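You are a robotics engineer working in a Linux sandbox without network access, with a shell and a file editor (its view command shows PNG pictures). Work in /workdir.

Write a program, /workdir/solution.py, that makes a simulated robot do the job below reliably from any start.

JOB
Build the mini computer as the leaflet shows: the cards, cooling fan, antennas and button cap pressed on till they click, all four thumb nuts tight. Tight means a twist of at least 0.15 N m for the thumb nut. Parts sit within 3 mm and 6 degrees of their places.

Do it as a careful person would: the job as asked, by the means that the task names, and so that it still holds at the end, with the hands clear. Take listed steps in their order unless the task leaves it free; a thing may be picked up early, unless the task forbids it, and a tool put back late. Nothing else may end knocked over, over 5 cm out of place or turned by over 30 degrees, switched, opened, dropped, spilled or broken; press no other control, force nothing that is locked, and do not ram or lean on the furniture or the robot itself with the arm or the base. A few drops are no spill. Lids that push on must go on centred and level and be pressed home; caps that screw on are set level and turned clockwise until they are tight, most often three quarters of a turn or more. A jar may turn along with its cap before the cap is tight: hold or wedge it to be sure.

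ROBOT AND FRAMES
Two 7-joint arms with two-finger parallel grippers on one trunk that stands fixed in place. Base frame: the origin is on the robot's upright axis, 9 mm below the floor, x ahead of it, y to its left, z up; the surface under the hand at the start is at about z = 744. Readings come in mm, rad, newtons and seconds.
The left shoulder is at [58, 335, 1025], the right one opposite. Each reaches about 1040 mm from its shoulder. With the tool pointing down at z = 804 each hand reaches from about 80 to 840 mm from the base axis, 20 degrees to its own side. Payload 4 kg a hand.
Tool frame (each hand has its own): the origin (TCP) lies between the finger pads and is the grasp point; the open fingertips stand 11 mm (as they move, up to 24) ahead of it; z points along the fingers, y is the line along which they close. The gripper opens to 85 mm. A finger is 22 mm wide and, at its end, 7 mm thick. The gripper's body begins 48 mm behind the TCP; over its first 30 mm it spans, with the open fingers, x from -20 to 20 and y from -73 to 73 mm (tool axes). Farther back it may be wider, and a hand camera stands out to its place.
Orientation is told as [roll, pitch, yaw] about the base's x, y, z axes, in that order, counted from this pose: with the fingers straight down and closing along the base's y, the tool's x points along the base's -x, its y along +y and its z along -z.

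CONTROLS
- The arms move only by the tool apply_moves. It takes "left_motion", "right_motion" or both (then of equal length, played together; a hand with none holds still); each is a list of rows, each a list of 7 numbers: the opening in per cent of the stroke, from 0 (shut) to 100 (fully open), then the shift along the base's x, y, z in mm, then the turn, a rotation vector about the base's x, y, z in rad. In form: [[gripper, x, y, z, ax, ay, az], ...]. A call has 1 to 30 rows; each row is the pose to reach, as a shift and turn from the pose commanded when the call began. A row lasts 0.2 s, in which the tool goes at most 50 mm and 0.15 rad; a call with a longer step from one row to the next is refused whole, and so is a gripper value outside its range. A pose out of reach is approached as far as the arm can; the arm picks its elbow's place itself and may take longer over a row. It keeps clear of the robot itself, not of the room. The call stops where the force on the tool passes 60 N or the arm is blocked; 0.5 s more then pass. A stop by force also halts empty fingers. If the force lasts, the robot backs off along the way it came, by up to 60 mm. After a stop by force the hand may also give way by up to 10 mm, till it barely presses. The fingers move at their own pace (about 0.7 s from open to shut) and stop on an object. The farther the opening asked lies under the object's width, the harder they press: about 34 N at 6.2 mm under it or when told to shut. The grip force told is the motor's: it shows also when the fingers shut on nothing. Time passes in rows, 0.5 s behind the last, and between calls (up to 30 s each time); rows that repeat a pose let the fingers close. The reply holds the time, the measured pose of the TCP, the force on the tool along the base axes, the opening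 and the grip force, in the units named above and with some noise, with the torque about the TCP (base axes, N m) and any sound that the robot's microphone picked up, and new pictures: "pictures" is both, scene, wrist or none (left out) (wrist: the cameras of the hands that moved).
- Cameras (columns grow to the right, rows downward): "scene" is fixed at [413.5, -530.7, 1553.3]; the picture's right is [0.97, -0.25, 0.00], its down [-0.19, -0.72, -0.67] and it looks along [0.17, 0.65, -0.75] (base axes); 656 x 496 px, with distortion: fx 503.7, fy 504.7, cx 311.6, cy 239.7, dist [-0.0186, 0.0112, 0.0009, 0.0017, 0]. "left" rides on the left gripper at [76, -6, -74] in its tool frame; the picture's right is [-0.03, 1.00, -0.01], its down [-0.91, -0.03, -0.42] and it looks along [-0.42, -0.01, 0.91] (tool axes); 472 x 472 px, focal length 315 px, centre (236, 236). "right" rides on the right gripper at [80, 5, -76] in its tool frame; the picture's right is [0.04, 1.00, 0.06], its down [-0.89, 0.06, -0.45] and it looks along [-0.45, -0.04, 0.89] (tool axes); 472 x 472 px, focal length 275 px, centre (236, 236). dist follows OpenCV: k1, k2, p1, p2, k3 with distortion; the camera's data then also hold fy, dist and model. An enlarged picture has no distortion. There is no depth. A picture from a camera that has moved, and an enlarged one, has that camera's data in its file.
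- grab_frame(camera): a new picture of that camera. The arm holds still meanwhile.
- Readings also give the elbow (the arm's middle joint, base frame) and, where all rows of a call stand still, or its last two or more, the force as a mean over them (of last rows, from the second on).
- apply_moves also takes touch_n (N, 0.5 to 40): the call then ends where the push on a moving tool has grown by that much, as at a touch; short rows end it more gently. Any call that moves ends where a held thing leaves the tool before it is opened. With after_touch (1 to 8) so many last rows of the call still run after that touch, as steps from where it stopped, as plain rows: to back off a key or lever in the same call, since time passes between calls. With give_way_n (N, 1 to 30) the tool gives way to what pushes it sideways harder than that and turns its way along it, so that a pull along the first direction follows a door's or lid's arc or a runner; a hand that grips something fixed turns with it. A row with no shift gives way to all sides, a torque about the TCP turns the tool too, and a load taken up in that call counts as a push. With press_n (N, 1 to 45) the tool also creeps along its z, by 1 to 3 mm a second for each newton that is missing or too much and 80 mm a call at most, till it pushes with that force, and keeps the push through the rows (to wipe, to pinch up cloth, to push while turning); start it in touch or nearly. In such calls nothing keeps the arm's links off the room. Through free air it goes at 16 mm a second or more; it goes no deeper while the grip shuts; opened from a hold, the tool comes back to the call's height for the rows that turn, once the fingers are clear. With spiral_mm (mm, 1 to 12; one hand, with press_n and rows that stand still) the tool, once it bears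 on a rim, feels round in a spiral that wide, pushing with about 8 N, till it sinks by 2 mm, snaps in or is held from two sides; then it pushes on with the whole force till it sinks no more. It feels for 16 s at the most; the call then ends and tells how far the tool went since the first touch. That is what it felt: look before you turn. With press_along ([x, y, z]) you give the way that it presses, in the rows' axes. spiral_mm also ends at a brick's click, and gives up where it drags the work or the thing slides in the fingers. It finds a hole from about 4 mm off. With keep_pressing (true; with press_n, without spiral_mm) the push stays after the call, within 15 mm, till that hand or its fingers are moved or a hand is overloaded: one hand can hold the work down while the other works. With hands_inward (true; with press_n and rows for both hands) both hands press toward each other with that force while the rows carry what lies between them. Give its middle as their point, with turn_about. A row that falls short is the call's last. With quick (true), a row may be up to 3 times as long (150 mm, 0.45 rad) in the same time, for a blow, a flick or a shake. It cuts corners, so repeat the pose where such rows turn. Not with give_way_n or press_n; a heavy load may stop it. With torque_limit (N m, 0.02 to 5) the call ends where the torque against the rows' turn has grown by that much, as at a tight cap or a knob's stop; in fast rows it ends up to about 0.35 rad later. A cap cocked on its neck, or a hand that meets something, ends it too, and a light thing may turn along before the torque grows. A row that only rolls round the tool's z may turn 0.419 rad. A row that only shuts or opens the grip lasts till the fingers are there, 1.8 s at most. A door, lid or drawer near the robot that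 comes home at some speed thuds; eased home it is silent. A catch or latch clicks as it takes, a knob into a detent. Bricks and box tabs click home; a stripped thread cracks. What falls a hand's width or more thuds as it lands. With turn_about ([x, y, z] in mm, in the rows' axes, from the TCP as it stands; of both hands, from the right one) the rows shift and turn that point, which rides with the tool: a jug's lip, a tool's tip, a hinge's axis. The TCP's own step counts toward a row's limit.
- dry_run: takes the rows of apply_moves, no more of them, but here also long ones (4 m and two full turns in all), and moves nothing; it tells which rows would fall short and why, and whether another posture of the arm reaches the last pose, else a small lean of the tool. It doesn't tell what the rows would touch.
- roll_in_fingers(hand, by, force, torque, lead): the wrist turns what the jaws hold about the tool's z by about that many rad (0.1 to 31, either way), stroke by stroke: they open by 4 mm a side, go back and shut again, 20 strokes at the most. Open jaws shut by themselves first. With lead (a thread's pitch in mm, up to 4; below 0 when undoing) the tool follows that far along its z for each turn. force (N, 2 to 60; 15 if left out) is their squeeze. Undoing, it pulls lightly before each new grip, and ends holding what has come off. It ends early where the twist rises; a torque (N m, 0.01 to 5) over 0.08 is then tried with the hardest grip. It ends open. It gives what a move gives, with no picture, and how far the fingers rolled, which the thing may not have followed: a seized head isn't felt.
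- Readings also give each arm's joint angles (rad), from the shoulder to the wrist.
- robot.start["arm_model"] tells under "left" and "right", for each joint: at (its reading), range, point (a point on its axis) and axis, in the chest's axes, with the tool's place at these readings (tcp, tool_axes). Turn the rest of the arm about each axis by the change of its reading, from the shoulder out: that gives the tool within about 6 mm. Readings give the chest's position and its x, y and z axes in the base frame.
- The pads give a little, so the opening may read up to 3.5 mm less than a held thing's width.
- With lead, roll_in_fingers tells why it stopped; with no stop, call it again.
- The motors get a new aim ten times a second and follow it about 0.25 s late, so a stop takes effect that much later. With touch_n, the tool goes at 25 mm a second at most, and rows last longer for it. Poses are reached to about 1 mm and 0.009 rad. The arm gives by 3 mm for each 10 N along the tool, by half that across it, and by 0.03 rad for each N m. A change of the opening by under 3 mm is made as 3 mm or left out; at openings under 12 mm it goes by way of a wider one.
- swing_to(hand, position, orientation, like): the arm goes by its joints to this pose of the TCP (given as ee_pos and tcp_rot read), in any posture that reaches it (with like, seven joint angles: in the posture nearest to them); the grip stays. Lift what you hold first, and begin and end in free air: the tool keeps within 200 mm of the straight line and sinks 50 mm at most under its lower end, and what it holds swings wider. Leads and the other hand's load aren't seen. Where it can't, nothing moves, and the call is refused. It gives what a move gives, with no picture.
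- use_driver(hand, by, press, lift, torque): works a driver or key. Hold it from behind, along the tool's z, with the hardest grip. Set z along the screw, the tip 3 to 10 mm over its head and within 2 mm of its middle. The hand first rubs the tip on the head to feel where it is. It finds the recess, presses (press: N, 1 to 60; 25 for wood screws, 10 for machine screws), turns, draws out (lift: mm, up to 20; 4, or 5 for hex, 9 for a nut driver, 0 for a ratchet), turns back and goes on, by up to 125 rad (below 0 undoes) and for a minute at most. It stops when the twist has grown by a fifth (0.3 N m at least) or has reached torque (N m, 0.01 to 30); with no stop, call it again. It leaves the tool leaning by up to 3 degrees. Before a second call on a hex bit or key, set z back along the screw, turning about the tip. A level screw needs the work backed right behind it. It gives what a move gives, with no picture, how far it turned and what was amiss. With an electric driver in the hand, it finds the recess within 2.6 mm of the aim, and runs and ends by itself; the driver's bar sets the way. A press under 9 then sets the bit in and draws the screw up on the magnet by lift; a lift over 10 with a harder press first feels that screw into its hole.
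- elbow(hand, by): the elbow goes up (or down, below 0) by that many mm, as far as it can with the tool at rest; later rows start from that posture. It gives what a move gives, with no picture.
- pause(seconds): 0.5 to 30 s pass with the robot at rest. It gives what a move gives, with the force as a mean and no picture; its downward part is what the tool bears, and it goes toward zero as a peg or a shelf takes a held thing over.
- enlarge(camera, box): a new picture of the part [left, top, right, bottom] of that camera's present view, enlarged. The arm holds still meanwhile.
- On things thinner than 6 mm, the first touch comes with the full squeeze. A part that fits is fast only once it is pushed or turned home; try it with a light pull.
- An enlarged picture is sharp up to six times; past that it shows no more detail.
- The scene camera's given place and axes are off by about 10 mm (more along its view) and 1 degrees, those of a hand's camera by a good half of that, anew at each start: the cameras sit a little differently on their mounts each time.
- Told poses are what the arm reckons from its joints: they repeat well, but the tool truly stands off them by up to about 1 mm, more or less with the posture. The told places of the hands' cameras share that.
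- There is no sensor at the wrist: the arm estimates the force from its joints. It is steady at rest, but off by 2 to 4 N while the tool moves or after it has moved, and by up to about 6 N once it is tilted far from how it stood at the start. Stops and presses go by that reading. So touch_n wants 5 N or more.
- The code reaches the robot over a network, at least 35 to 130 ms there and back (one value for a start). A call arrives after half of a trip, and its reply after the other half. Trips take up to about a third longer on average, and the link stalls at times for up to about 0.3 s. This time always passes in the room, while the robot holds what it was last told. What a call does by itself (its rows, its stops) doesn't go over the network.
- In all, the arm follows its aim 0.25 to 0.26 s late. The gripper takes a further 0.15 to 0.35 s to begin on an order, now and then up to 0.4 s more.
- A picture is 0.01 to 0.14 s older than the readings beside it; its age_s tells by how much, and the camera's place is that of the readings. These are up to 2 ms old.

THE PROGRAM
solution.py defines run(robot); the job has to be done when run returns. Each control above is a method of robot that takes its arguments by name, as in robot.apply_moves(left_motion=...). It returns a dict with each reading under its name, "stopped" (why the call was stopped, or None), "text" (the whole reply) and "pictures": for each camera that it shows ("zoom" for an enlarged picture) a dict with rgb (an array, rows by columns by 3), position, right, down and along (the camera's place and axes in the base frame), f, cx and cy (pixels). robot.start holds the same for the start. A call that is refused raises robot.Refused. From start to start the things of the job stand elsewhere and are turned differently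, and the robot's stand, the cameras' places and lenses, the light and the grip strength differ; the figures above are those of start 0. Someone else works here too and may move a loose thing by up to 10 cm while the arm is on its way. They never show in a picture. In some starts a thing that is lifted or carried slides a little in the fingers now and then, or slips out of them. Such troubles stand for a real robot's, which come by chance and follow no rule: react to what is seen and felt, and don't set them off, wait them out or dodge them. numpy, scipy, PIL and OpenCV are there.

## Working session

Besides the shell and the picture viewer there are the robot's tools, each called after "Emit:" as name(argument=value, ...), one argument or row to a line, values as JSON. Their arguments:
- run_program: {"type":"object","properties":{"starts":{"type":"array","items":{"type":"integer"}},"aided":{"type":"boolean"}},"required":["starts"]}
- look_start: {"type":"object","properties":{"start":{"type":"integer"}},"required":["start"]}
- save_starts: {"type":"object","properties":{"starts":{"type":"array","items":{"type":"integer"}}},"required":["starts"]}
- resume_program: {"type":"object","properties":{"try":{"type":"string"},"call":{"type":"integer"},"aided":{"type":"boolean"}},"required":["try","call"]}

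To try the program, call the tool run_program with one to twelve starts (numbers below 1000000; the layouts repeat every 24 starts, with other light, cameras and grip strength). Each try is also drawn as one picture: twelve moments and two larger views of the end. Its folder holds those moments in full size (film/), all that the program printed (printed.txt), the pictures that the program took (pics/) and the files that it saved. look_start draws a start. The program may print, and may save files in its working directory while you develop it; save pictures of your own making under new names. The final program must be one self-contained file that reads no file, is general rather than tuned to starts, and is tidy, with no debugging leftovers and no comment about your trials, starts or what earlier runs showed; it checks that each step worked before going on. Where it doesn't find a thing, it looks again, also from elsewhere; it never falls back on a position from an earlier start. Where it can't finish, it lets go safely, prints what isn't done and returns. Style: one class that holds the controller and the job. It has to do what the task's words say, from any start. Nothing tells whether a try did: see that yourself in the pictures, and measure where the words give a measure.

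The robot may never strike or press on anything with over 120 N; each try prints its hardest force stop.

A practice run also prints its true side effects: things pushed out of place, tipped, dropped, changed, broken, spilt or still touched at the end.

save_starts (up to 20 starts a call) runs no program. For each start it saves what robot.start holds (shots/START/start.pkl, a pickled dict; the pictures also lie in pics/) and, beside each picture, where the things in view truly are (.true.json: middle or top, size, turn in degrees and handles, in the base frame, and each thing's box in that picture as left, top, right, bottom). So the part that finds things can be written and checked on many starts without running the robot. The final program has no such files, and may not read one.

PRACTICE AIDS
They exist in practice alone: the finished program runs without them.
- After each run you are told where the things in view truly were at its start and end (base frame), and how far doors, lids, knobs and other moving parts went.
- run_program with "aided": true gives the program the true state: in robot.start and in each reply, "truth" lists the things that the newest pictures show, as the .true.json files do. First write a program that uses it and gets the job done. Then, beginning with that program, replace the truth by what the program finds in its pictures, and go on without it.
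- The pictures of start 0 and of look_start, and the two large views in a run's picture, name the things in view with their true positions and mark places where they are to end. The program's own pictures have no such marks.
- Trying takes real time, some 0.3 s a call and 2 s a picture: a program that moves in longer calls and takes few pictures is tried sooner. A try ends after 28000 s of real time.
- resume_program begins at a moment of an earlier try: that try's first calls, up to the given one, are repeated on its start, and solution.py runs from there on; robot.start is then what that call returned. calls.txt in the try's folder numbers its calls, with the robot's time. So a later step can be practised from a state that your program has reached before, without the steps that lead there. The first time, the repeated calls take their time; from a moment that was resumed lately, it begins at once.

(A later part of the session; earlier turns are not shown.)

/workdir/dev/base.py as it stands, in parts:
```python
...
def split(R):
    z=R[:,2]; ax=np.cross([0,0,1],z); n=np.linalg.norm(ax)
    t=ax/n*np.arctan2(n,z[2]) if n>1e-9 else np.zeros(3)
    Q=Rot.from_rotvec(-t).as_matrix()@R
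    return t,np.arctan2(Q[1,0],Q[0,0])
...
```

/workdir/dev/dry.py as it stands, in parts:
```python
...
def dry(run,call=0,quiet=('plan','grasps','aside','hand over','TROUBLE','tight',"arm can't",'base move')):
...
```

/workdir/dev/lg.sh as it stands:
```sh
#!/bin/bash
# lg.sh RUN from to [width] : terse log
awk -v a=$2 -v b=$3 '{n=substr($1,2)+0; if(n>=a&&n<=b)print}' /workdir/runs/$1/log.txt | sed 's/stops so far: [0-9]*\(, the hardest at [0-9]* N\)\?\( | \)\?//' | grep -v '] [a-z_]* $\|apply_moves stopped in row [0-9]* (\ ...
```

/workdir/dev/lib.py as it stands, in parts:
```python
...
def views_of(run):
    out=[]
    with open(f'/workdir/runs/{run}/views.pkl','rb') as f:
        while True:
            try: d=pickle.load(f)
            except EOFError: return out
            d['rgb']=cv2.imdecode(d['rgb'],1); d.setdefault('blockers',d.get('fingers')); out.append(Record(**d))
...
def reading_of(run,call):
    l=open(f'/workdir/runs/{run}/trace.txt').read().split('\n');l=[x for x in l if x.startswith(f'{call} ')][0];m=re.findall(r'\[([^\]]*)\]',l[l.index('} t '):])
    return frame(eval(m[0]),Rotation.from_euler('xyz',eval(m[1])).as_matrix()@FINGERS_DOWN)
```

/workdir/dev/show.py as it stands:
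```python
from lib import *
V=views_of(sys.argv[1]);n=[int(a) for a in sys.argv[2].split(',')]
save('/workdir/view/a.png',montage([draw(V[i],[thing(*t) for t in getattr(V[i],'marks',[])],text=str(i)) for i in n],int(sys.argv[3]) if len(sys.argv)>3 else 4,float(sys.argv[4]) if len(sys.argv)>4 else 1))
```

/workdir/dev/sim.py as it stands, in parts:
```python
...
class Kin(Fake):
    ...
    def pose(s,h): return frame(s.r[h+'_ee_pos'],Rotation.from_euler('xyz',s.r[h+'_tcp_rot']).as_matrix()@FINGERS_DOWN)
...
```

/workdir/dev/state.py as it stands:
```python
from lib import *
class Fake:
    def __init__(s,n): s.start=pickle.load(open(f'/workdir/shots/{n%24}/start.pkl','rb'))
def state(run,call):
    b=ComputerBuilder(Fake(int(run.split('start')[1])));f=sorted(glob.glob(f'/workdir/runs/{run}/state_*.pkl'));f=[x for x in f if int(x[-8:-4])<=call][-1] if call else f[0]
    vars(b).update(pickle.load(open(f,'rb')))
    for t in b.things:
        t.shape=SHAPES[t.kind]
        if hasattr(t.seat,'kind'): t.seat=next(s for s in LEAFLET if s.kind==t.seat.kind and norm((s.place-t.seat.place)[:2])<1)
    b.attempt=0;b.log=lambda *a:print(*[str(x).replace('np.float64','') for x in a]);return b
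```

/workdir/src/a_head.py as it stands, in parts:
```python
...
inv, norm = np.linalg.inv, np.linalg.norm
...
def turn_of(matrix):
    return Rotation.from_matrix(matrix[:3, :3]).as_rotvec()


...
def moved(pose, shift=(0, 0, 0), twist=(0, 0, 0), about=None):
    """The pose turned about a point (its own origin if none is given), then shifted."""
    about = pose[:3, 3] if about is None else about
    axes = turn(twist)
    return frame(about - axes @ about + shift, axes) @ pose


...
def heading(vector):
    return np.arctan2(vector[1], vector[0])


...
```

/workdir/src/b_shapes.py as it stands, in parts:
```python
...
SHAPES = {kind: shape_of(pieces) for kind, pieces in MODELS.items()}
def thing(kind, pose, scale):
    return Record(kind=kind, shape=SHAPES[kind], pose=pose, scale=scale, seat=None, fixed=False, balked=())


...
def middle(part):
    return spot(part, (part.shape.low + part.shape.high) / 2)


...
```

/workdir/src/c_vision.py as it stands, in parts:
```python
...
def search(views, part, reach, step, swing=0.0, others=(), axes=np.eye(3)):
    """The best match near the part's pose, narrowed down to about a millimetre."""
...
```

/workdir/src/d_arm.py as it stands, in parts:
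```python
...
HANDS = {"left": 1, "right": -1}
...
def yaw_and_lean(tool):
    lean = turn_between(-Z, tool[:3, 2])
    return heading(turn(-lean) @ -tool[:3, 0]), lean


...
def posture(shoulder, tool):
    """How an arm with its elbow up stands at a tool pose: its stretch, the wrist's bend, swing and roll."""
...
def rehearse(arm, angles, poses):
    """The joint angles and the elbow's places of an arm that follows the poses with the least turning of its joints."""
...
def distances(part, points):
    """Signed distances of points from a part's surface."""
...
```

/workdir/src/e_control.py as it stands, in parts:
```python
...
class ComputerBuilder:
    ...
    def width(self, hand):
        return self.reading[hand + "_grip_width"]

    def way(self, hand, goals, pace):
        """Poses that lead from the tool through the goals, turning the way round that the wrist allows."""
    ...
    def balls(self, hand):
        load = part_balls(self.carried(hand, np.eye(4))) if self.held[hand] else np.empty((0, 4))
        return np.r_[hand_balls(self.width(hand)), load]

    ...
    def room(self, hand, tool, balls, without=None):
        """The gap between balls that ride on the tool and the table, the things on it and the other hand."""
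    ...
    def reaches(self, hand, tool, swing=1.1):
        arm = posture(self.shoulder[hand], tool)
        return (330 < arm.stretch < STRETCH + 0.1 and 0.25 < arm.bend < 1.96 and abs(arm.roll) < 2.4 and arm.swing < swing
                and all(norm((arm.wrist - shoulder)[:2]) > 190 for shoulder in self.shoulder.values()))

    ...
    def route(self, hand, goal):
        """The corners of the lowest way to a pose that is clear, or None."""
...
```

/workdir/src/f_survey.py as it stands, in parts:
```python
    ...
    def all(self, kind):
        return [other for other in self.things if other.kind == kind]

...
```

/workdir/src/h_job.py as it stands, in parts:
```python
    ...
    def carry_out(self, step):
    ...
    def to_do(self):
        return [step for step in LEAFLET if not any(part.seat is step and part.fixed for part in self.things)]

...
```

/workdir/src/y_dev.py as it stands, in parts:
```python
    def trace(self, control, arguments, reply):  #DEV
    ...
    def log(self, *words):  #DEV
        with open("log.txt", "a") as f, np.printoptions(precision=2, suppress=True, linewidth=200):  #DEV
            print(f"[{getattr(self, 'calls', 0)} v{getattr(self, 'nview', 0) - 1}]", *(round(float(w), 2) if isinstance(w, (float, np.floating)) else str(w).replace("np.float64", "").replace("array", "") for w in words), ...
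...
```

```bash
cd /workdir && grep "^37[1-4] " runs/026_start1/trace.txt | cut -c1-230; python3 - <<'E'
import glob,re,collections
R=collections.defaultdict(list)
for f in glob.glob('/workdir/runs/02[3-6]_start*/log.txt'):
    L=open(f).read().split('\n');kind=None
    for i,l in enumerate(L):
        m=re.search(r'\] hold (\w+ ?[a-z]*) ',l)
        if m: kind=m[1].strip()
        m=re.search(r'\] touch \[([^\]]*)\]',l)
        if m:
            z=float(m[1].split()[2]);nx=[x for x in L[i+1:i+8] if re.search(r'\] (spiral|press|seated|TROUBLE|=====)',x)]
            s=re.search(r'spiral \[([^\]]*)\]',nx[0]) if nx else None
            R[kind].append((z,float(s[1].split()[2]) if s else None))
import numpy as np
for k,v in R.items():
    d=[z for z,s in v if s is None];print(k,len(v),np.percentile(d,[0,10,50,90,100]).round(1),sorted((round(z,1),round(s,1)) for z,s in v if s is not None)[:40])
E
```

```text
371 enlarge left {'camera': 'left', 'box': [117, 56, 309, 248]} t 798.2 [521.1, -153.4, 854.3] [-0.004, 0.15, 3.016] F [-1.5, -0.6, 1.6] T [0.1, -0.22, 0.1] w 47.3 51.8 q [1.101, 0.986, 0.611, 1.012, -0.45, 1.145, -0.469] [225.0, 
372 apply_moves left {'left_motion': 6} t 800.7 [574.9, -152.4, 815.7] [-0.002, 0.154, 3.026] F [-1.4, -0.9, 0.8] T [0.08, -0.09, -0.05] w 47.3 51.3 q [0.991, 1.115, 0.585, 0.838, -0.468, 1.169, -0.459] [273.1, 16.0, 1206.9] 
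373 apply_moves left {'left_motion': 4, 'touch_n': 7} t 802.1 [574.9, -152.7, 807.7] [0.007, 0.148, 3.027] F [-1.1, 0.1, 0.5] T [-0.03, 0.04, -0.05] w 47.3 50.8 q [0.986, 1.122, 0.576, 0.846, -0.475, 1.152, -0.454] [275.0, 15.9, 1
374 apply_moves left {'left_motion': 8, 'touch_n': 7} t 804.4 [575.8, -153.3, 800.0] [0.003, 0.156, 3.026] F [-3.3, 1.3, 6.0] T [-0.23, -0.06, 0.05] w 47.3 51.1 q [0.99, 1.131, 0.574, 0.853, -0.473, 1.133, -0.456] [275.0, 14.0, 12
main board 28 [-1.  -0.8 -0.2  0.3  1.4] [(11.9, 5.9), (44.4, -1.1), (44.5, -0.9), (47.8, -2.0), (48.2, 0.5), (58.5, 1.2)]
processor 24 [-3.2 -2.7 -0.8  0.5  1.2] []
memory stick 50 [-0.9 -0.4  0.9  1.7  2.4] [(2.9, 2.9), (3.4, -0.1), (3.5, 3.0), (16.9, 10.4), (17.5, 10.4)]
network card 29 [-3.1 -0.   0.9  1.9  2.6] [(2.9, 0.1), (3.6, 3.2), (3.8, 3.6), (3.8, 3.8), (5.4, 2.8)]
storage card 21 [-2.6 -0.   0.6  1.8  2.2] [(4.0, -0.5), (4.0, -0.2), (4.3, 1.6)]
heat sink 23 [-3.  -2.3 -0.6  0.1  1. ] [(2.9, 2.9)]
cooling fan 21 [-2.7 -0.2  0.6  2.2  2.4] []
spacer 86 [-1.2 -0.6  0.2  1.4  2.4] [(41.4, -3.0), (42.7, -0.9), (42.8, -1.5), (42.8, -0.4), (42.8, 0.1), (42.9, -0.4), (42.9, 23.1), (43.0, -0.8), (43.0, -0.1), (43.0, 0.1), (43.1, 0.3), (43.4, 0.0), (43.5, -0.5), (43.6, -0.3), (43.6, 35.6), (43.7, -0.5), (43.7, -0.4), (43.7, -0.1), (43.7, 1.2), (43.9, -0.0), (43.9, 0.2), (43.9, 0.2), (44.0, -0.1), (44.1, 0.5), (44.1, 1.1), (44.4, 0.5), (44.5, 2.1), (44.7, -0.6), (44.7, 0.8), (44.8, 0.7), (45.2, 0.1), (45.4, -0.3), (45.7, 0.2), (45.8, -0.5), (47.9, 1.2), (62.1, -0.1)]
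top plate 22 [-0.9 -0.2  0.2  0.6  1. ] [(13.7, -0.6), (14.2, 13.4)]
thumb nut 81 [-2.6 -1.9 -0.9  0.3  1.1] [(3.8, -0.2), (4.8, -0.5)]
button cap 20 [-0.5  0.2  1.2  1.6  2.1] [(2.7, 2.5), (4.0, 0.2)]
antenna 42 [-2.9 -0.3  1.   2.2  2.9] [(5.9, -1.8), (6.3, 0.5), (6.5, 0.6), (7.0, 0.5), (7.3, 0.0), (8.5, 1.1), (8.8, 0.1), (32.1, -0.5), (34.5, 0.6), (37.2, -0.2), (37.9, -1.2)]
```

```bash
cd /workdir && dev/lg.sh 026_start10 100 245 190
```

```text
[100 v35] hold processor [-0.73 -0.    0.12] 0.0 0.98 w 32.8
[101 v35] DROP processor [ 599.5 -264.   868.7]
[103 v35] TROUBLE dropped
[104 v35] ===== again
[111 v38] processor [([634, -169, 746], 159, 0.46, 0.97), ([634, -169, 746], 159, 0.46, 0.97), ([634, -168, 748], 22, 0.37, 0.72), ([566, -138, 751], 6, 0.28, 0.89)]
[118 v41] processor [([634, -170, 746], 161, 0.55, 0.96), ([634, -170, 746], 161, 0.55, 0.96), ([634, -170, 746], 161, 0.55, 0.96), ([634, -170, 746], 161, 0.55, 0.96)]
[118 v41] grasps 65
[118 v41] plan right 0 4.01 [ 634.09 -168.83  748.  ] -1.93 [-0.26  0.04  0.  ] 32.76
[122 v43] look processor [ 0.39 -0.02  0.24] 163.09 0.46 0.96 163.09 0.96 0.15
[127 v43] gripped 32.8 32.76 87.1 [ 0.7  -0.01  0.96]
[129 v44] hold processor [-0.2  -0.   -0.28] 0.0 0.89 w 32.8
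[129 v44] hand over [500.     0.   888.26] [16.942035844586922, 109.47420530195353]
[136 v47] shown [-0.34 -0.11  0.86] [ 1.2  -1.78  3.43] 0.38 0.54
[140 v49] look processor [-0.7   2.16 -0.77] 105.48 0.24 0.59 105.48 0.59 0.02
[140 v49] TROUBLE the processor isn't where it was
[143 v49] ===== again
[143 v49] hand over [500.     0.   888.26] [14.162700588286295, 118.69873515982516]
[149 v52] shown [ -8.   -10.07   1.07] [-2.41  2.79  7.57] 0.43 0.32
[151 v52] hand over [500.     0.   888.26] [14.162700588286295, 118.69873515982516]
[157 v55] shown [-7.28 -9.64  0.6 ] [-1.98  2.46  7.34] 0.42 0.34
[159 v55] aside [480.   120.   743.08] [-0.  0. -1.] -2.66 [ 0.03 -0.    0.  ]
[162 v56] hold processor [0.05 0.   0.26] -0.0 0.63 w 32.8
[165 v56] grasps 144
[165 v56] plan left 0 3.14 [480.   120.   743.08] 2.09 [0. 0. 0.] 32.76
[170 v58] look processor [0.62 2.24 0.19] 177.89 0.54 0.92 177.89 0.92 0.55
[175 v58] gripped 32.8 32.76 86.9 [0.16 0.03 0.23]
[177 v59] hold processor [ 0.05 -0.    0.12] 0.0 1.0 w 32.8
[177 v59] hand over [500.     0.   888.26] [16.319708470568266, 109.36556385229562]
[185 v62] shown [2.11 2.23 0.56] [-3.59  1.04  1.84] 0.33 0.44
[187 v62] hand over [500.     0.   888.26] [16.319708470568266, 109.36556385229562]
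[193 v65] shown [-0.81 -0.72  0.05] [-3.13  0.62  0.12] 0.31 0.6
[197 v67] look processor [ 0.64 -1.89 -0.14] 101.31 0.23 0.69 101.31 0.69 0.0
[202 v67] gripped 31.3 32.76 87.3 [-0.6   0.16  0.44]
[205 v68] hold processor [-0.1  -0.    0.13] -0.0 0.85 w 31.3
[206 v68] apply_moves heard: thud | stopped in row 6 (right hand): the held thing left the tool; the commanded pose is now the measured one
[206 v68] TROUBLE stopped in row 6 (right hand): the held thing left the tool; the commanded pose is now the measured one
[209 v68] ===== again
[217 v71] processor [([626, 31, 740], 2, 0.44, 0.76), ([568, -137, 754], 177, 0.35, 0.79), ([621, -109, 756], 153, 0.24, 0.69), ([604, -113, 758], 165, 0.23, 0.6)]
[225 v74] processor [([626, 32, 741], 0, 0.52, 0.95), ([626, 32, 741], 0, 0.52, 0.95), ([626, 32, 741], 0, 0.52, 0.95), ([626, 32, 741], 0, 0.52, 0.95)]
[225 v74] plan left 2 1.07 [626.31  32.22 738.29] 1.39 [-0.15  0.03  0.  ] 32.76
[229 v76] look processor [ 0.02 -0.13  0.24] 0.0 0.46 0.89 0.61 0.88 0.89
[233 v76] TROUBLE the fingers met something beside the processor
[234 v76] ===== again
[234 v76] plan left 2 3.11 [626.34  32.08 738.53] 1.39 [-0.15  0.03  0.  ] 32.76
[238 v78] look processor [ 0.05  0.17 -0.52] 0.0 0.46 0.88 0.91 0.9 0.88
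[240 v78] TROUBLE the fingers met something beside the processor
[241 v78] ===== again
[241 v78] plan left 2 5.07 [626.39  32.25 738.01] 1.39 [-0.15  0.03  0.  ] 32.76
[245 v80] look processor [-0.02 -0.13  0.39] 0.0 0.47 0.9 0.72 0.9 0.9
```

```bash
cd /workdir && dev/lg.sh 026_start16 182 260 200; echo ...; dev/lg.sh 026_start16 742 838 200 | head -40
```

```text
[182 v57] DROP memory stick [ 662.1 -189.1  895.7]
[183 v57] apply_moves heard: thud
[184 v57] TROUBLE dropped
[184 v57] ===== again
[191 v60] memory stick [([669, -220, 753], 66, 0.52, 0.79), ([669, -220, 753], 65, 0.52, 0.79), ([669, -220, 753], 65, 0.52, 0.79), ([669, -220, 753], 65, 0.51, 0.76)]
[198 v63] memory stick [([670, -220, 751], 69, 0.66, 0.9), ([670, -220, 751], 69, 0.66, 0.89), ([670, -220, 751], 69, 0.66, 0.89), ([670, -220, 751], 69, 0.66, 0.89)]
[198 v63] plan right 2 0.12 [ 706.81 -199.38  744.06] -3.13 [0. 0. 0.] 4.96
[202 v65] look memory stick [0.   0.27 0.61] 3.17 0.57 0.76 3.17 0.76 0.59
[207 v65] gripped 5.0 4.96 28.9 [-0.25  0.    0.26]
[209 v66] hold memory stick [-0.34  0.   -0.13] 0.0 1.0 w 5.0
[211 v67] hold memory stick [-0.08  0.   -0.12] 0.0 0.82 w 5.0
[212 v68] work main board [ 0.32 -1.64] 0.06 0.5 0.88 480
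[215 v68] touch [0.71 0.17 0.97] [-0.7, -0.1, 7.1]
[216 v68] apply_moves heard: snap
[216 v68] press 22 [498.1  -7.7 796.4] [-0.2, 0.7, 22]
[219 v68] ===== memory stick
[219 v68] grasps 0
[219 v68] rake left [ 669.53 -219.97  756.06] [-8.18 86.1   0.55] 2.4 [-0.4  -0.44  0.  ]
[223 v68] fingertips [ 0.05 -0.07 -2.35] [-1.3, 1.6, 0.7]
[226 v68] TROUBLE neither hand can take the memory stick
[227 v68] ===== again
[235 v71] gone network card [ 627.15 -237.28  760.18]
[235 v71] gone storage card [ 707.31 -275.71  760.18]
[235 v71] memory stick [([520, -15, 750], 6, 0.39, 0.69), ([640, -143, 752], 64, 0.33, 0.55), ([523, -17, 768], 141, 0.33, 0.43), ([661, -154, 755], 6, 0.26, 0.36)]
[242 v74] memory stick [([508, -17, 757], 74, 0.32, 0.45), ([501, -13, 782], 11, 0.3, 0.34), ([506, -14, 779], 65, 0.16, 0.3), ([520, -30, 758], 87, 0.11, 0.09)]
[249 v77] memory stick [([660, -142, 750], 163, 0.26, 0.36)]
[255 v80] memory stick [([660, -152, 755], 20, 0.18, 0.47), ([660, -151, 753], 0, 0.21, 0.34)]
...
[742 v267] DROP storage card [462.5  -0.5 873.9]
[745 v268] TROUBLE the storage card has slipped out
[746 v268] ===== again
[753 v271] storage card [([487, -9, 771], 97, 0.52, 0.85), ([487, -9, 771], 97, 0.52, 0.85), ([495, -13, 770], 77, 0.52, 0.71), ([495, -13, 770], 78, 0.53, 0.71)]
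[760 v274] storage card [([487, -9, 770], 100, 0.59, 0.83), ([487, -9, 770], 100, 0.59, 0.83), ([487, -9, 770], 100, 0.59, 0.83), ([487, -9, 770], 100, 0.59, 0.83)]
[760 v274] grasps 0
[760 v274] rake left [487.1   -8.84 780.34] [-53.69  48.98  -0.32] 2.46 [-0.19 -0.23  0.  ]
[763 v274] fingertips [-0.48  0.16 -7.58] [1, 0.8, 1]
[765 v274] TROUBLE neither hand can take the storage card
[766 v274] ===== again
[773 v277] storage card [([487, -7, 770], 98, 0.55, 0.84), ([487, -7, 770], 98, 0.55, 0.84), ([495, -12, 769], 74, 0.5, 0.61), ([495, -12, 769], 73, 0.5, 0.6)]
[781 v280] storage card [([487, -8, 770], 100, 0.59, 0.8), ([487, -8, 770], 100, 0.59, 0.8), ([487, -8, 770], 100, 0.59, 0.8), ([487, -8, 770], 100, 0.59, 0.8)]
[781 v280] grasps 0
[781 v280] rake left [486.99  -8.32 780.34] [-53.59  49.08  -0.32] 2.46 [-0.19 -0.23  0.  ]
[785 v280] fingertips [ 0.84 -0.06 -7.68] [0.2, 0.5, 1]
[787 v280] TROUBLE neither hand can take the storage card
[788 v280] ===== again
[795 v283] storage card [([487, -7, 770], 95, 0.55, 0.85), ([495, -12, 768], 75, 0.5, 0.63), ([483, -15, 774], 89, 0.43, 0.65), ([482, -18, 775], 88, 0.41, 0.64)]
[803 v286] storage card [([487, -8, 770], 99, 0.58, 0.81), ([487, -8, 770], 99, 0.58, 0.81), ([487, -8, 770], 99, 0.58, 0.81), ([487, -8, 770], 99, 0.58, 0.81)]
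[803 v286] grasps 0
[803 v286] rake left [487.38  -8.27 780.26] [-44.38  40.38   0.  ] 2.46 [0. 0. 0.]
[807 v286] fingertips [-0.48 -0.23 -8.23] [1.8, 0.7, -0.7]
[810 v286] TROUBLE neither hand can take the storage card
[811 v286] ===== again
[818 v289] storage card [([481, -4, 769], 79, 0.56, 0.87), ([481, -4, 769], 79, 0.55, 0.87), ([481, -4, 769], 80, 0.56, 0.86), ([481, -4, 769], 80, 0.56, 0.86)]
[826 v292] storage card [([482, -5, 769], 83, 0.58, 0.81), ([482, -5, 769], 83, 0.57, 0.81), ([482, -5, 769], 83, 0.58, 0.8), ([482, -5, 769], 83, 0.58, 0.8)]
[826 v292] grasps 15
[826 v292] plan right 0 6.16 [468.06   3.14 766.58] -2.1 [ 0.16 -0.24  0.  ] 31.0
[830 v294] look storage card [-0.03 -0.25 -0.63] 84.81 0.57 0.88 84.81 0.88 0.49
[835 v294] gripped 32.4 31.0 30.9 [ 0.45 -1.2  -0.2 ]
[837 v295] SLID 2.13 0.62
[837 v295] hold storage card [-1.22  1.41 -0.37] 0.08 0.93 w 32.4
[837 v295] TROUBLE there is no place to set the storage card down
[838 v295] ===== again
[838 v295] TROUBLE there is no place to set the storage card down
[838 v295] ===== again
[838 v295] TROUBLE there is no place to set the storage card down
[838 v295] ===== again
[838 v295] TROUBLE there is no place to set the storage card down
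[838 v295] GIVE UP storage card
```

```bash
cd /workdir/dev && python3 show.py 026_start16 61,62,75,76,272,273,293,295 4 0.7; ./lg.sh 026_start20 121 200 180 | grep -v "work main\|touch\|press\|hold"; echo ...; ./lg.sh 026_start20 272 334 180 | head -30
```

```text
[121 v43] DROP memory stick [ 712.4 -100.   886. ]
[122 v43] apply_moves heard: thud
[123 v43] TROUBLE dropped
[123 v43] ===== again
[130 v46] memory stick [([742, -103, 738], 14, 0.49, 0.63), ([799, -99, 744], 50, 0.3, 0.37), ([718, -121, 740], 102, 0.2, 0.43), ([781, -104, 755], 16, 0.22, 0.27)]
[136 v49] memory stick [([742, -102, 739], 18, 0.64, 0.94), ([742, -102, 739], 18, 0.64, 0.94), ([742, -102, 739], 18, 0.64, 0.94), ([742, -102, 739], 18, 0.64, 0.94)]
[136 v49] plan right 2 0.58 [ 803.05 -101.98  733.27] 3.02 [-0.04 -0.3   0.  ] 4.49
[140 v51] look memory stick [ 0.69 -0.39  0.42] 0.0 0.52 0.73 0.25 0.73 0.73
[145 v51] gripped 4.8 4.49 73.6 [-0.61  0.25  0.11]
[155 v54] apply_moves heard: snap
[158 v54] ===== memory stick
[158 v54] grasps 24
[158 v54] plan right 0 7.24 [743.15 -97.95 724.74] -1.94 [ 0.24 -0.09  0.  ] 63.67
[162 v56] look memory stick [ 0.15 -0.27  0.53] 15.96 0.67 0.65 15.96 0.65 0.66
[167 v56] gripped 63.6 63.67 74.1 [-0.05 -0.32  0.78]
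[169 v57] aside [420.   220.   725.78] [0. 0. 1.] -3.14 [-0.    0.05  0.  ]
[175 v58] plan left 2 0.78 [420.   220.   725.78] 1.57 [ 0.15 -0.    0.  ] 4.49
[180 v60] look memory stick [ 6.91 -4.08 -3.98] 9.21 0.21 0.43 9.21 0.43 0.31
[180 v60] TROUBLE the memory stick isn't where it was
[181 v60] ===== again
[188 v63] memory stick [([438, 218, 729], 91, 0.58, 0.9), ([560, 51, 741], 148, 0.32, 0.8), ([438, 235, 729], 92, 0.36, 0.58), ([438, 200, 729], 91, 0.35, 0.57)]
[192 v64] TROUBLE stopped in row 16 (left hand): the arm was blocked (upper arm on something outside); the commanded pose is now the measured one
[193 v64] ===== again
...
[272 v93] apply_moves hardest press of base, trunk or arm so far: 72 N | 
[272 v93] DROP memory stick [487.2   7.9 863.8]
[273 v93] apply_moves hardest press of base, trunk or arm so far: 72 N | 
[274 v93] apply_moves hardest press of base, trunk or arm so far: 72 N | 
[275 v94] TROUBLE the memory stick has slipped out
[276 v94] apply_moves hardest press of base, trunk or arm so far: 72 N | 
[276 v94] ===== again
[277 v94] apply_moves hardest press of base, trunk or arm so far: 72 N | 
[278 v94] apply_moves hardest press of base, trunk or arm so far: 72 N | 
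[280 v94] apply_moves hardest press of base, trunk or arm so far: 72 N | 
[282 v95] apply_moves hardest press of base, trunk or arm so far: 72 N | 
[284 v96] apply_moves hardest press of base, trunk or arm so far: 72 N | 
[285 v97] memory stick [([482, 8, 752], 113, 0.44, 0.75), ([481, 9, 752], 98, 0.39, 0.5), ([482, 8, 747], 85, 0.35, 0.56), ([482, 8, 746], 82, 0.35, 0.51)]
[286 v97] apply_moves hardest press of base, trunk or arm so far: 72 N | 
[288 v98] apply_moves hardest press of base, trunk or arm so far: 72 N | 
[291 v99] apply_moves hardest press of base, trunk or arm so far: 72 N | 
[292 v100] memory stick [([481, 8, 752], 112, 0.64, 0.88), ([481, 8, 752], 112, 0.64, 0.88), ([482, 8, 751], 107, 0.56, 0.58), ([503, 9, 761], 68, 0.45, 0.53)]
[292 v100] grasps 21
[292 v100] plan left 0 4.3 [495.     8.47 757.62] -3.1 [-0.01  0.26  0.  ] 63.67
[293 v100] apply_moves hardest press of base, trunk or arm so far: 72 N | 
[295 v101] apply_moves hardest press of base, trunk or arm so far: 72 N | 
[296 v102] look memory stick [-0.31  0.4  -0.8 ] 111.86 0.47 0.92 111.86 0.92 0.42
[297 v102] apply_moves hardest press of base, trunk or arm so far: 72 N | 
[298 v102] apply_moves hardest press of base, trunk or arm so far: 72 N | 
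[299 v102] apply_moves hardest press of base, trunk or arm so far: 72 N | 
[300 v102] apply_moves hardest press of base, trunk or arm so far: 72 N | 
[301 v102] apply_moves hardest press of base, trunk or arm so far: 72 N | 
[301 v102] gripped 63.6 63.67 74.8 [0.7  0.2  2.16]
[302 v102] apply_moves hardest press of base, trunk or arm so far: 72 N | 
[303 v103] hold memory stick [-0.48 -0.    0.21] -0.0 0.69 w 63.6
```

View /workdir/view/a.png

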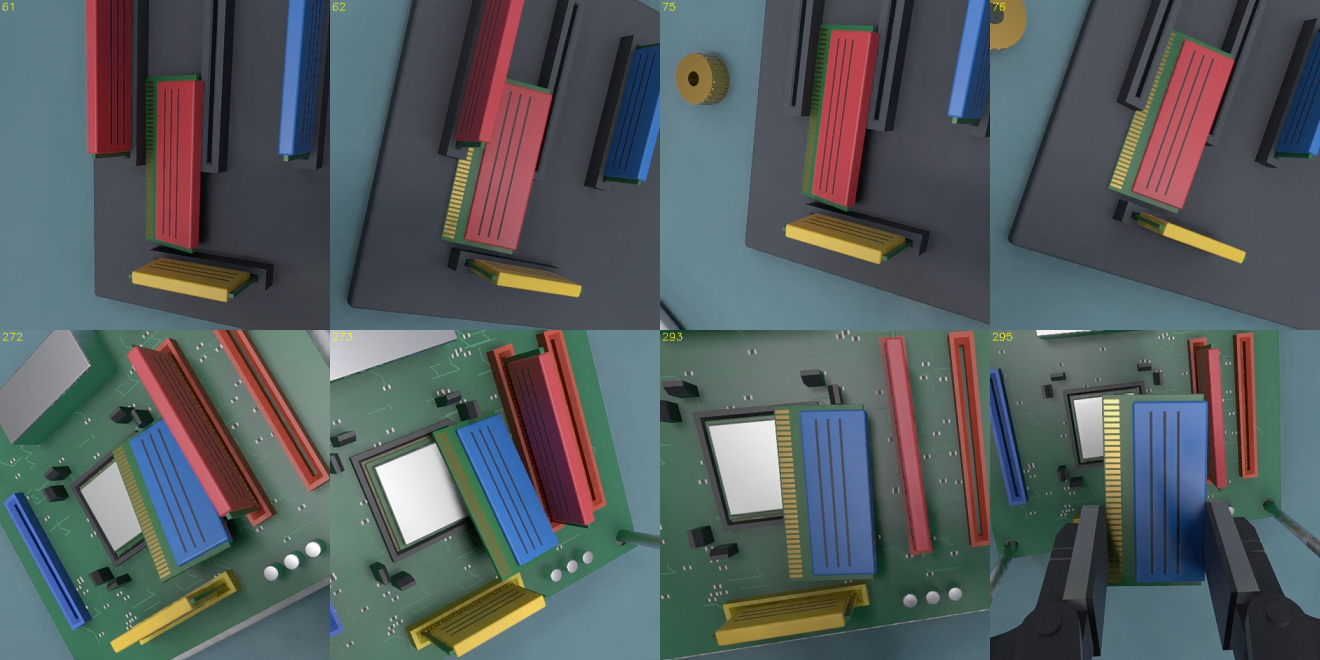

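```bash
cd /workdir/dev && sed -i "s/| sed 's\/stops so far/| sed 's\/hardest press of base, trunk or arm so far: [0-9]* N\\\\( | \\\\)\\\\?\/\/' | sed 's\/stops so far/" lg.sh; grep "^1\(8[2-9]\|9[0-9]\) " ../runs/026_start20/trace.txt | grep -v "grab_frame\|enlarge" | sed 's/ F .* q / q /' | cut -c1-230; ./lg.sh 026_start20 193 215 150;  ./lg.sh 026_start20 303 334 180 | head -12; python3 - <<'E'
from state import *
b=state('026_start20',190)
w=b.all('walls')[0];print(w.pose[:3,3],heading(w.pose[:3,0]),w.shape.centres,w.shape.halves,b.rest['left'][:3,3])
E
```

```text
182 apply_moves left {'left_motion': 2} t 399.6 [469.7, 224.4, 895.9] [-0.002, -0.15, 1.569] q [0.175, 0.49, -0.255, 1.77, 0.314, 0.976, 0.983] [254.8, 300.7, 1396.9] 
183 apply_moves left {'left_motion': 13} t 402.9 [349.6, 157.3, 982.6] [-0.286, 0.246, 2.703] q [0.717, 0.072, -0.157, 2.086, 0.468, 0.939, -0.742] [85.1, 315.1, 1445.1] 
185 apply_moves left {'left_motion': 10} t 405.9 [400.2, 316.5, 980.9] [0.379, 0.243, 2.978] q [0.18, 0.136, 0.62, 2.075, -0.607, 1.07, 0.976] [121.0, 326.2, 1441.1] 
187 apply_moves left {'left_motion': 8} t 408.2 [456.7, 209.6, 997.0] [0.04, -0.044, 2.847] q [0.635, 0.349, 0.517, 1.635, -0.213, 1.257, 0.223] [181.9, 248.0, 1419.0] 
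189 apply_moves left {'left_motion': 9} t 426.5 [373.0, 170.6, 855.1] [-0.484, 0.194, 2.648] q [1.443, 0.522, 0.709, 2.231, 0.389, 0.51, -0.703] [93.9, 118.9, 1387.0] 
190 elbow left {'hand': 'left', 'by': 150} t 428.4 [373.2, 170.3, 855.2] [-0.484, 0.194, 2.648] q [1.049, 0.452, 0.173, 2.217, 0.775, 0.658, -1.112] [157.1, 172.9, 1403.0] ['left hand out of reach, approached as far as the arm can
192 apply_moves left {'left_motion': 17} t 433.4 [414.0, 300.1, 866.2] [0.557, 0.208, 3.035] q [-0.899, 0.588, -0.667, 2.138, -0.414, 0.623, 0.826] [198.0, 514.0, 1377.0] ['the left upper arm leant on something, up to 70 N', 'hard
193 apply_moves left {'left_motion': 6} t 435.1 [417.2, 315.1, 891.5] [0.557, 0.208, 3.035] q [-0.937, 0.532, -0.665, 2.086, -0.403, 0.737, 0.812] [179.0, 503.9, 1389.0] ['hardest press of base, trunk or arm so far: 68 N', 'stops 
194 apply_moves left {'left_motion': 10} t 437.7 [380.1, 428.1, 1040.3] [0.002, -0.002, -2.923] q [-0.707, 0.106, -0.447, 1.778, 0.047, 1.271, 0.03] [88.1, 362.0, 1443.1] ['hardest press of base, trunk or arm so far: 68 N', 'stops
195 apply_moves right {'right_motion': 13} t 440.9 [433.0, -154.7, 1063.1] [-0.113, 0.218, -2.639] q [0.613, 0.105, 0.326, 1.728, -0.211, 1.133, 0.295] [100.8, -307.9, 1442.8] ['hardest press of base, trunk or arm so far: 68 N', '
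197 apply_moves right {'right_motion': 8} t 443.3 [655.0, -126.9, 1051.2] [0.002, 0.454, -2.793] q [0.579, 0.473, 0.419, 1.354, -0.293, 0.909, 0.232] [225.1, -229.0, 1398.0] ['hardest press of base, trunk or arm so far: 68 N', 'st
199 apply_moves right {'right_motion': 9} t 445.8 [645.0, -386.7, 1053.1] [0.086, 0.41, 3.046] q [0.365, 0.426, 0.623, 1.445, -0.232, 0.932, 0.15] [227.9, -272.9, 1405.8] ['hardest press of base, trunk or arm so far: 68 N', 'stops
[193 v64] ===== again
[211 v72] memory stick [([438, 218, 728], 87, 0.56, 0.88), ([508, -4, 768], 16, 0.53, 0.7), ([429, 218, 728], 89, 0.38, 0.53), ([508, 11, 785], 17, 0.
[215 v73] apply_moves the left upper arm leant on something, up to 74 N | stopped in row 16 (left hand): the arm was blocked (upper arm on something o
[215 v73] TROUBLE stopped in row 16 (left hand): the arm was blocked (upper arm on something outside); the commanded pose is now the measured one
[215 v73] ===== again
[303 v103] hold memory stick [-0.48 -0.    0.21] -0.0 0.69 w 63.6
[303 v103] hand over [500.     0.   875.78] [20.503101325517274, 90.70526800421227]
[311 v106] shown [-1.6  -1.27  3.7 ] [10.3   1.97  4.82] 0.44 0.26
[314 v106] hand over [500.     0.   875.78] [20.503101325517274, 90.70526800421227]
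[321 v109] shown [-0.97 -2.99  4.03] [11.4   1.03  0.57] 0.44 0.3
[324 v109] hand over [500.     0.   875.78] [20.503101325517274, 90.70526800421227]
[331 v112] shown [-1.12 -2.42  3.82] [12.07  1.17  0.43] 0.46 0.31
[334 v112] TROUBLE there is no place to set the memory stick down
[334 v112] ===== again
[334 v112] TROUBLE there is no place to set the memory stick down
[334 v112] ===== again
[334 v112] TROUBLE there is no place to set the memory stick down
[674.216  49.92  736.   ] 0.14943623286307675 [[600.   0. 750.]
 [  0. 800. 750.]] [[ 200. 1500.  750.]
 [1500.  200.  750.]] [ 380.001  428.569 1040.   ]
```

```bash
cd /workdir && dev/lg.sh 026_start22 181 297 180| grep -v "work main\|touch\|press\|tight"; echo; dev/lg.sh 026_start18 448 512 200
```

```text
[181 v60] DROP memory stick [624.8 -62.6 886.3]
[183 v60] TROUBLE dropped
[183 v60] ===== again
[190 v63] memory stick [([669, -136, 729], 87, 0.53, 0.88), ([669, -136, 729], 87, 0.53, 0.88), ([617, 51, 740], 4, 0.47, 0.8), ([606, 52, 739], 7, 0.38, 0.72)]
[197 v66] memory stick [([669, -135, 728], 88, 0.7, 0.97), ([669, -135, 728], 88, 0.7, 0.97), ([669, -135, 728], 88, 0.7, 0.97), ([669, -135, 728], 88, 0.7, 0.97)]
[197 v66] plan right 2 0.17 [ 645.01 -210.72  733.9 ] -3.14 [0. 0. 0.] 4.51
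[201 v68] look memory stick [-0.07  0.88  0.13] 0.0 0.55 0.73 0.24 0.73 0.73
[206 v68] gripped 4.8 4.51 90.4 [-0.11  0.14 -0.11]
[208 v69] hold memory stick [-0.34 -0.   -0.09] 0.0 0.98 w 4.8
[210 v70] hold memory stick [0.05 0.   0.2 ] 0.0 0.71 w 4.8
[215 v71] apply_moves heard: snap
[218 v71] ===== memory stick
[218 v71] grasps 29
[218 v71] plan right 0 3.35 [ 659.92 -146.94  727.82] -2.24 [-0. -0.  0.] 63.85
[222 v73] look memory stick [ 0.2  -0.06  0.14] 89.27 0.72 0.94 89.27 0.94 0.39
[227 v73] gripped 64.0 63.85 90.9 [-0.05 -0.    0.66]
[229 v74] hold memory stick [0.22 0.   0.04] -0.0 0.94 w 64.0
[229 v74] hand over [420.   200.   796.39] [18.934387370651077, 19.113072056087645]
[230 v74] TROUBLE there is no clear way for the hand
[231 v74] ===== again
[231 v74] hand over [420.   200.   796.39] [18.934387370651077, 19.113072056087645]
[232 v74] TROUBLE there is no clear way for the hand
[232 v74] ===== again
[232 v74] hand over [420.   200.   796.39] [18.934387370651077, 19.113072056087645]
[233 v74] TROUBLE there is no clear way for the hand
[233 v74] ===== again
[233 v74] aside [407.32 192.68 728.64] [0.87 0.5  0.  ] -2.62 [-0.02  0.03  0.  ]
[234 v74] apply_moves stopped in row 21 (right hand): the held thing left the tool; the commanded pose is now the measured one
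[234 v74] TROUBLE stopped in row 21 (right hand): the held thing left the tool; the commanded pose is now the measured one
[235 v74] ===== again
[243 v77] memory stick [([402, 218, 730], 87, 0.6, 0.92), ([402, 218, 730], 85, 0.6, 0.89), ([412, 206, 730], 86, 0.38, 0.59), ([391, 231, 729], 88, 0.35, 0.56)]
[249 v80] memory stick [([402, 218, 729], 90, 0.7, 0.92), ([402, 218, 729], 90, 0.7, 0.92), ([402, 218, 729], 90, 0.7, 0.92), ([402, 218, 729], 90, 0.7, 0.92)]
[249 v80] grasps 101
[249 v80] plan left 0 3.15 [390.41 208.84 728.7 ] -2.46 [-0. -0.  0.] 63.85
[254 v82] look memory stick [ 0.04 -0.02 -0.29] 92.45 0.72 0.92 92.45 0.92 0.32
[259 v82] apply_moves stopped in row 2 (left hand): the held thing left the tool; the commanded pose is now the measured one
[259 v82] gripped 30.7 63.85 0.3 [ 2.3  -0.11 10.52]
[260 v82] TROUBLE the fingers missed the memory stick
[261 v82] ===== again
[261 v82] grasps 98
[261 v82] plan left 0 5.15 [390.46 208.83 729.1 ] -2.46 [ 0.  0. -0.] 63.85
[265 v84] look memory stick [ 6.61 -9.3  -2.24] 95.24 0.51 0.65 95.24 0.65 0.3
[268 v84] TROUBLE the fingers met something beside the memory stick
[269 v84] ===== again
[269 v84] grasps 0
[269 v84] rake left [408.44 208.74 728.14] [ 47.85 -36.2    0.  ] 2.79 [0. 0. 0.]
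[272 v84] fingertips [-0.14  0.46 -1.91] [-0.1, -0.4, 2.7]
[275 v84] TROUBLE neither hand can take the memory stick
[276 v84] ===== again
[283 v87] memory stick [([338, 228, 730], 89, 0.57, 0.85), ([613, 43, 754], 95, 0.25, 0.81), ([607, 63, 755], 94, 0.32, 0.6), ([605, 46, 755], 14, 0.35, 0.54)]
[289 v90] memory stick [([338, 228, 729], 90, 0.7, 0.94), ([338, 228, 729], 90, 0.7, 0.94), ([338, 228, 729], 90, 0.7, 0.94), ([338, 228, 729], 90, 0.7, 0.94)]
[289 v90] grasps 59
[289 v90] plan right 0 3.45 [326.53 219.27 728.52] -2.47 [-0. -0.  0.] 63.85
[294 v92] look memory stick [ 0.17  0.35 -0.04] 90.33 0.72 0.93 90.33 0.93 0.28
[296 v92] TROUBLE there is no clear way for the hand
[296 v92] GIVE UP memory stick
[296 v92] ===== network card
[296 v92] plan right 2 0.2 [ 573.31 -245.12  733.9 ] -1.56 [0. 0. 0.] 4.51

[448 v159] DROP storage card [613.  -82.1 887.3]
[449 v159] apply_moves heard: thud
[450 v159] TROUBLE dropped
[450 v159] ===== again
[457 v162] storage card [([551, 48, 742], 8, 0.41, 0.78), ([553, 61, 740], 14, 0.4, 0.74), ([556, 49, 756], 148, 0.27, 0.39), ([561, 45, 762], 134, 0.25, 0.43)]
[466 v165] storage card [([559, 53, 763], 149, 0.28, 0.39), ([555, 41, 759], 155, 0.28, 0.36), ([562, 43, 748], 80, 0.22, 0.26), ([566, 55, 748], 80, 0.22, 0.25)]
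[472 v168] storage card [([560, 57, 763], 152, 0.31, 0.49), ([558, 43, 766], 151, 0.27, 0.38), ([565, 56, 747], 73, 0.28, 0.31), ([543, 45, 747], 46, 0.17, 0.43)]
[490 v176] storage card [([552, 40, 744], 10, 0.34, 0.7), ([560, 42, 739], 61, 0.2, 0.73), ([523, 123, 767], 107, 0.17, 0.27), ([515, 103, 762], 96, 0.17, 0.26)]
[497 v179] storage card [([559, 50, 763], 149, 0.32, 0.42), ([565, 55, 747], 68, 0.28, 0.34), ([561, 39, 747], 58, 0.26, 0.31), ([562, 42, 747], 80, 0.23, 0.23)]
[503 v182] storage card [([512, 104, 743], 99, 0.15, 0.51), ([508, 126, 748], 35, 0.16, 0.27), ([530, 119, 768], 133, 0.2, 0.2), ([517, 121, 766], 140, 0.17, 0.18)]
[509 v185] storage card [([525, 99, 768], 126, 0.22, 0.27), ([516, 95, 747], 58, 0.16, 0.33), ([523, 100, 769], 127, 0.19, 0.27), ([512, 104, 743], 107, 0.12, 0.36)]
[509 v185] TROUBLE the storage card can't be found
[509 v185] ===== again
```

```bash
cd /workdir/dev && cat > t_elbow.py <<'E'
from state import *
for run in sorted(os.path.basename(p) for g in sys.argv[1:] for p in glob.glob('/workdir/runs/'+g)):
    try: b=state(run,0)
    except Exception: continue
    w=b.all('walls')[0];R=[]
    for l in open(f'/workdir/runs/{run}/trace.txt'):
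        if ' left ' in l[:30] and 'apply' in l[:20]:
            m=re.search(r' q (\[[^\]]*\]) (\[[^\]]*\])',l);R.append((round(distances(w,np.array([eval(m[2])]))[0]),int(l.split()[0])))
    print(run,'shoulder',round(distances(w,b.shoulder['left'][None])[0]),sorted(R)[:5])
E
python3 t_elbow.py '02[56]_*'; cat > t.py <<'E'
from state import *
b=state('026_start20',190)
for a,c in ((187,189),(190,192),(182,183),(183,185)):
    L={int(l.split()[0]):l for l in open('/workdir/runs/026_start20/trace.txt')}
    q=eval(re.search(r' q (\[[^\]]*\])',L[a])[1]);A,B=reading_of('026_start20',a),reading_of('026_start20',c)
    P=[moved(A,t*(B-A)[:3,3],t*turn_of(B@inv(A))) for t in np.linspace(0,1,30)]
    Q,E=rehearse(b.arm['left'],np.array(q),P);print(Q[-1],E[-1],re.search(r' q (\[[^\]]*\] \[[^\]]*\])',L[c])[1],posture(b.shoulder['left'],B).elbow,posture(b.shoulder['left'],B).wrist,posture(b.shoulder['left'],B).swing)
E
python3 t.py
```

```text
025_start0 shoulder 423 [(289, 589), (290, 591), (294, 593), (294, 594), (294, 595)]
025_start1 shoulder 210 [(90, 232), (94, 269), (99, 275), (104, 226), (106, 257)]
025_start11 shoulder 240 [(92, 470), (172, 464), (191, 20), (205, 60), (208, 204)]
025_start12 shoulder 336 [(108, 487), (179, 310), (215, 288), (215, 290), (228, 20)]
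025_start13 shoulder 215 [(117, 608), (120, 87), (144, 80), (150, 612), (150, 613)]
025_start14 shoulder 329 [(153, 375), (167, 186), (172, 25), (199, 185), (251, 369)]
025_start15 shoulder 209 [(148, 979), (148, 981), (175, 982), (175, 983), (175, 984)]
025_start2 shoulder 227 [(91, 616), (97, 647), (110, 990), (114, 986), (118, 988)]
025_start3 shoulder 312 [(129, 568), (141, 24), (188, 617), (188, 618), (206, 1528)]
025_start4 shoulder 402 [(232, 25), (232, 84), (294, 78), (311, 113), (321, 252)]
025_start6 shoulder 287 [(127, 79), (168, 25), (185, 485), (192, 20), (214, 82)]
025_start8 shoulder 258 [(139, 101), (169, 20), (171, 1451), (177, 95), (185, 1335)]
026_start1 shoulder 209 [(87, 323), (157, 342), (158, 319), (160, 674), (170, 231)]
026_start10 shoulder 307 [(89, 677), (97, 179), (98, 178), (182, 207), (201, 206)]
026_start16 shoulder 299 [(204, 61), (215, 110), (216, 115), (222, 20), (228, 64)]
026_start17 shoulder 228 [(92, 24), (93, 25), (117, 649), (121, 183), (150, 641)]
026_start18 shoulder 343 [(156, 1048), (161, 249), (165, 116), (166, 180), (190, 530)]
026_start19 shoulder 367 [(274, 167), (292, 449), (292, 451), (301, 62), (305, 453)]
026_start20 shoulder 226 [(70, 192), (71, 215), (77, 193), (154, 28), (162, 20)]
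026_start21 shoulder 351 [(145, 24), (206, 676), (206, 678), (218, 311), (244, 681)]
026_start22 shoulder 203 [(123, 143), (123, 145), (128, 138), (141, 636), (148, 136)]
026_start23 shoulder 315 [(182, 658), (188, 160), (193, 646), (193, 657), (194, 20)]
026_start7 shoulder 425 [(224, 413), (224, 415), (227, 437), (227, 439), (235, 417)]
026_start9 shoulder 233 [(101, 25), (135, 131), (166, 280), (166, 282), (186, 33)]
[ 1.438  0.52   0.702  2.231  0.399  0.512 -0.712] [  94.762  120.069 1387.865] [1.443, 0.522, 0.709, 2.231, 0.389, 0.51, -0.703] [93.9, 118.9, 1387.0] [ 170.283  186.061 1402.043] [ 258.256   68.796 1123.912] 0.8420627663914699
[-1.034  0.674 -0.883  2.136 -0.161  0.575  0.568] [ 185.564  556.212 1356.706] [-0.899, 0.588, -0.667, 2.138, -0.414, 0.623, 0.826] [198.0, 514.0, 1377.0] [ 237.082  409.883 1398.387] [ 377.463  468.558 1123.255] 0.8406557551583776
[ 0.689  0.072 -0.185  2.086  0.471  0.94  -0.742] [  85.666  315.84  1444.563] [0.717, 0.072, -0.157, 2.086, 0.468, 0.939, -0.742] [85.1, 315.1, 1445.1] [  79.247  310.2   1444.339] [ 247.055  108.957 1270.589] 0.4550373425175845
[ 0.101  0.131  0.528  2.073 -0.597  1.06   0.96 ] [ 118.149  330.293 1441.561] [0.18, 0.136, 0.62, 2.075, -0.607, 1.07, 0.976] [121.0, 326.2, 1441.1] [ 109.529  353.67  1442.074] [ 350.588  440.751 1259.989] 0.536322279500142
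```

```bash
cd /workdir/dev && cat >> dry.py <<'E'
def at_call(run,call,quiet=('plan','grasps','aside','hand over','TROUBLE','rake')):
    b=dry(run,call,quiet);r=dict(b.robot.r)
    for l in open(f'/workdir/runs/{run}/trace.txt'):
        w=l.split()
        if int(w[0])<=call:
            m=re.findall(r'\[[^\]]*\]',l[l.index('} t '):]);h=w[2]
            r.update({h+'_ee_pos':eval(m[0]),h+'_tcp_rot':eval(m[1]),h+'_joint angles':eval(m[4]),h+'_elbow':np.array(eval(m[5])),h+'_grip_width':float(l.split(' w ')[1].split()[0])})
    b.robot.r=b.reading=r
    for h in HANDS: b.opening[h]=b.width(h)
    V=[v for v in views_of(run) if v.call<=call];old=b.things;b.things=[thing(*t) for t in V[-1].things];b.lost=[]
    for t in b.things:
        o=[o for o in old if o.kind==t.kind and o.seat and norm(middle(o)-middle(t))<8]
        if o: t.seat,t.fixed=o[0].seat,o[0].seat is not True
    return b,V
E
cat > t.py <<'E'
from dry import *
import traceback
lib.search=lambda v,p,*a,**k:p
def why(b,h,goal):
    a=posture(b.shoulder[h],goal);print('  goal',h,goal[:3,3],'lean',norm(yaw_and_lean(goal)[1]).round(2),'stretch %.0f bend %.2f swing %.2f roll %.2f'%(a.stretch,a.bend,a.swing,a.roll),'reaches',b.reaches(h,goal),'room',round(b.room(h,goal,b.balls(h))),[f.name for f in traceback.extract_stack()][-5:-3])
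    c=b.arm_can;b.arm_can=lambda *a:True;r=b.route(h,goal);b.arm_can=c
    if r:
        Q,E=rehearse(b.arm[h],np.array(b.reading[h+'_joint angles']),b.way(h,r,16));print('  geometric ok',len(r),Q.min(0).round(2),Q.max(0).round(2),Q[-1].round(2))
for run,call,kind in (('026_start22',61,'main board'),('026_start22',218,'memory stick'),('026_start22',290,'memory stick'),('026_start18',62,'main board')):
    b,V=at_call(run,call+3*(call==290));g=b.glide;print(run,call)
    def gl(h,goal):
        try: g(h,goal)
        except RuntimeError: why(b,h,goal);raise
    b.glide=gl
    try: b.carry_out([s for s in b.to_do() if s.kind==kind][0])
    except RuntimeError as e: print(e)
print(b.arm['left'].limits,SHAPES['parked hand'].centres,SHAPES['parked hand'].halves)
E
python3 t.py 2>&1 | cut -c1-250
```

```text
026_start22 61
   plan right 2 0.08 [354.46 172.08 726.39] -2.78 [0. 0. 0.] 20.19
  goal right [325.176 217.179 781.167] lean 0.0 stretch 617 bend 1.00 swing 0.00 roll 0.76 reaches True room 14 ['take', 'reach_round']
there is no clear way for the hand
026_start22 218
   grasps 29
   plan right 0 3.35 [ 659.92 -146.94  727.82] -2.24 [-0. -0.  0.] 63.85
   hand over [420.   200.   796.39] [18.27 18.27]
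  goal right [422.733 195.257 813.995] lean 0.77 stretch 481 bend 0.55 swing 1.59 roll -1.98 reaches False room 40 ['fetch', 'hand_over']
  geometric ok 3 [ 0.26  0.78 -0.74  0.99 -0.32  0.08  0.58] [ 0.29  1.04 -0.03  1.74  0.03  1.22  0.99] [ 0.26  1.01 -0.74  1.74 -0.29  0.08  0.99]
there is no clear way for the hand
026_start22 290
   grasps 59
   plan right 0 3.45 [326.53 219.27 728.52] -2.47 [-0. -0.  0.] 63.85
  goal right [333.673 225.15  766.875] lean 0.0 stretch 627 bend 1.01 swing 0.00 roll 0.45 reaches True room 5 ['take', 'reach_round']
there is no clear way for the hand
026_start18 62
   plan left 2 1.79 [875.04 338.02 727.12] -0.3 [-0.17 -0.57  0.  ] 20.58
  goal left [491.365 -30.12  832.961] lean 0.6 stretch 731 bend 2.10 swing 0.21 roll -0.38 reaches False room 40 ['look_at_seat', 'close_ups']
  geometric ok 1 [ 0.57  1.26  0.15  0.32 -0.33  2.01 -0.33] [ 0.62  1.34  0.16  0.47 -0.29  2.05 -0.24] [ 0.62  1.34  0.15  0.32 -0.33  2.05 -0.33]
there is no clear way for the hand
[3.054 2.199 3.054 2.531 3.054 2.042 3.054] [[  0.    0.  197.5]] [[115.  115.  222.5]]
```

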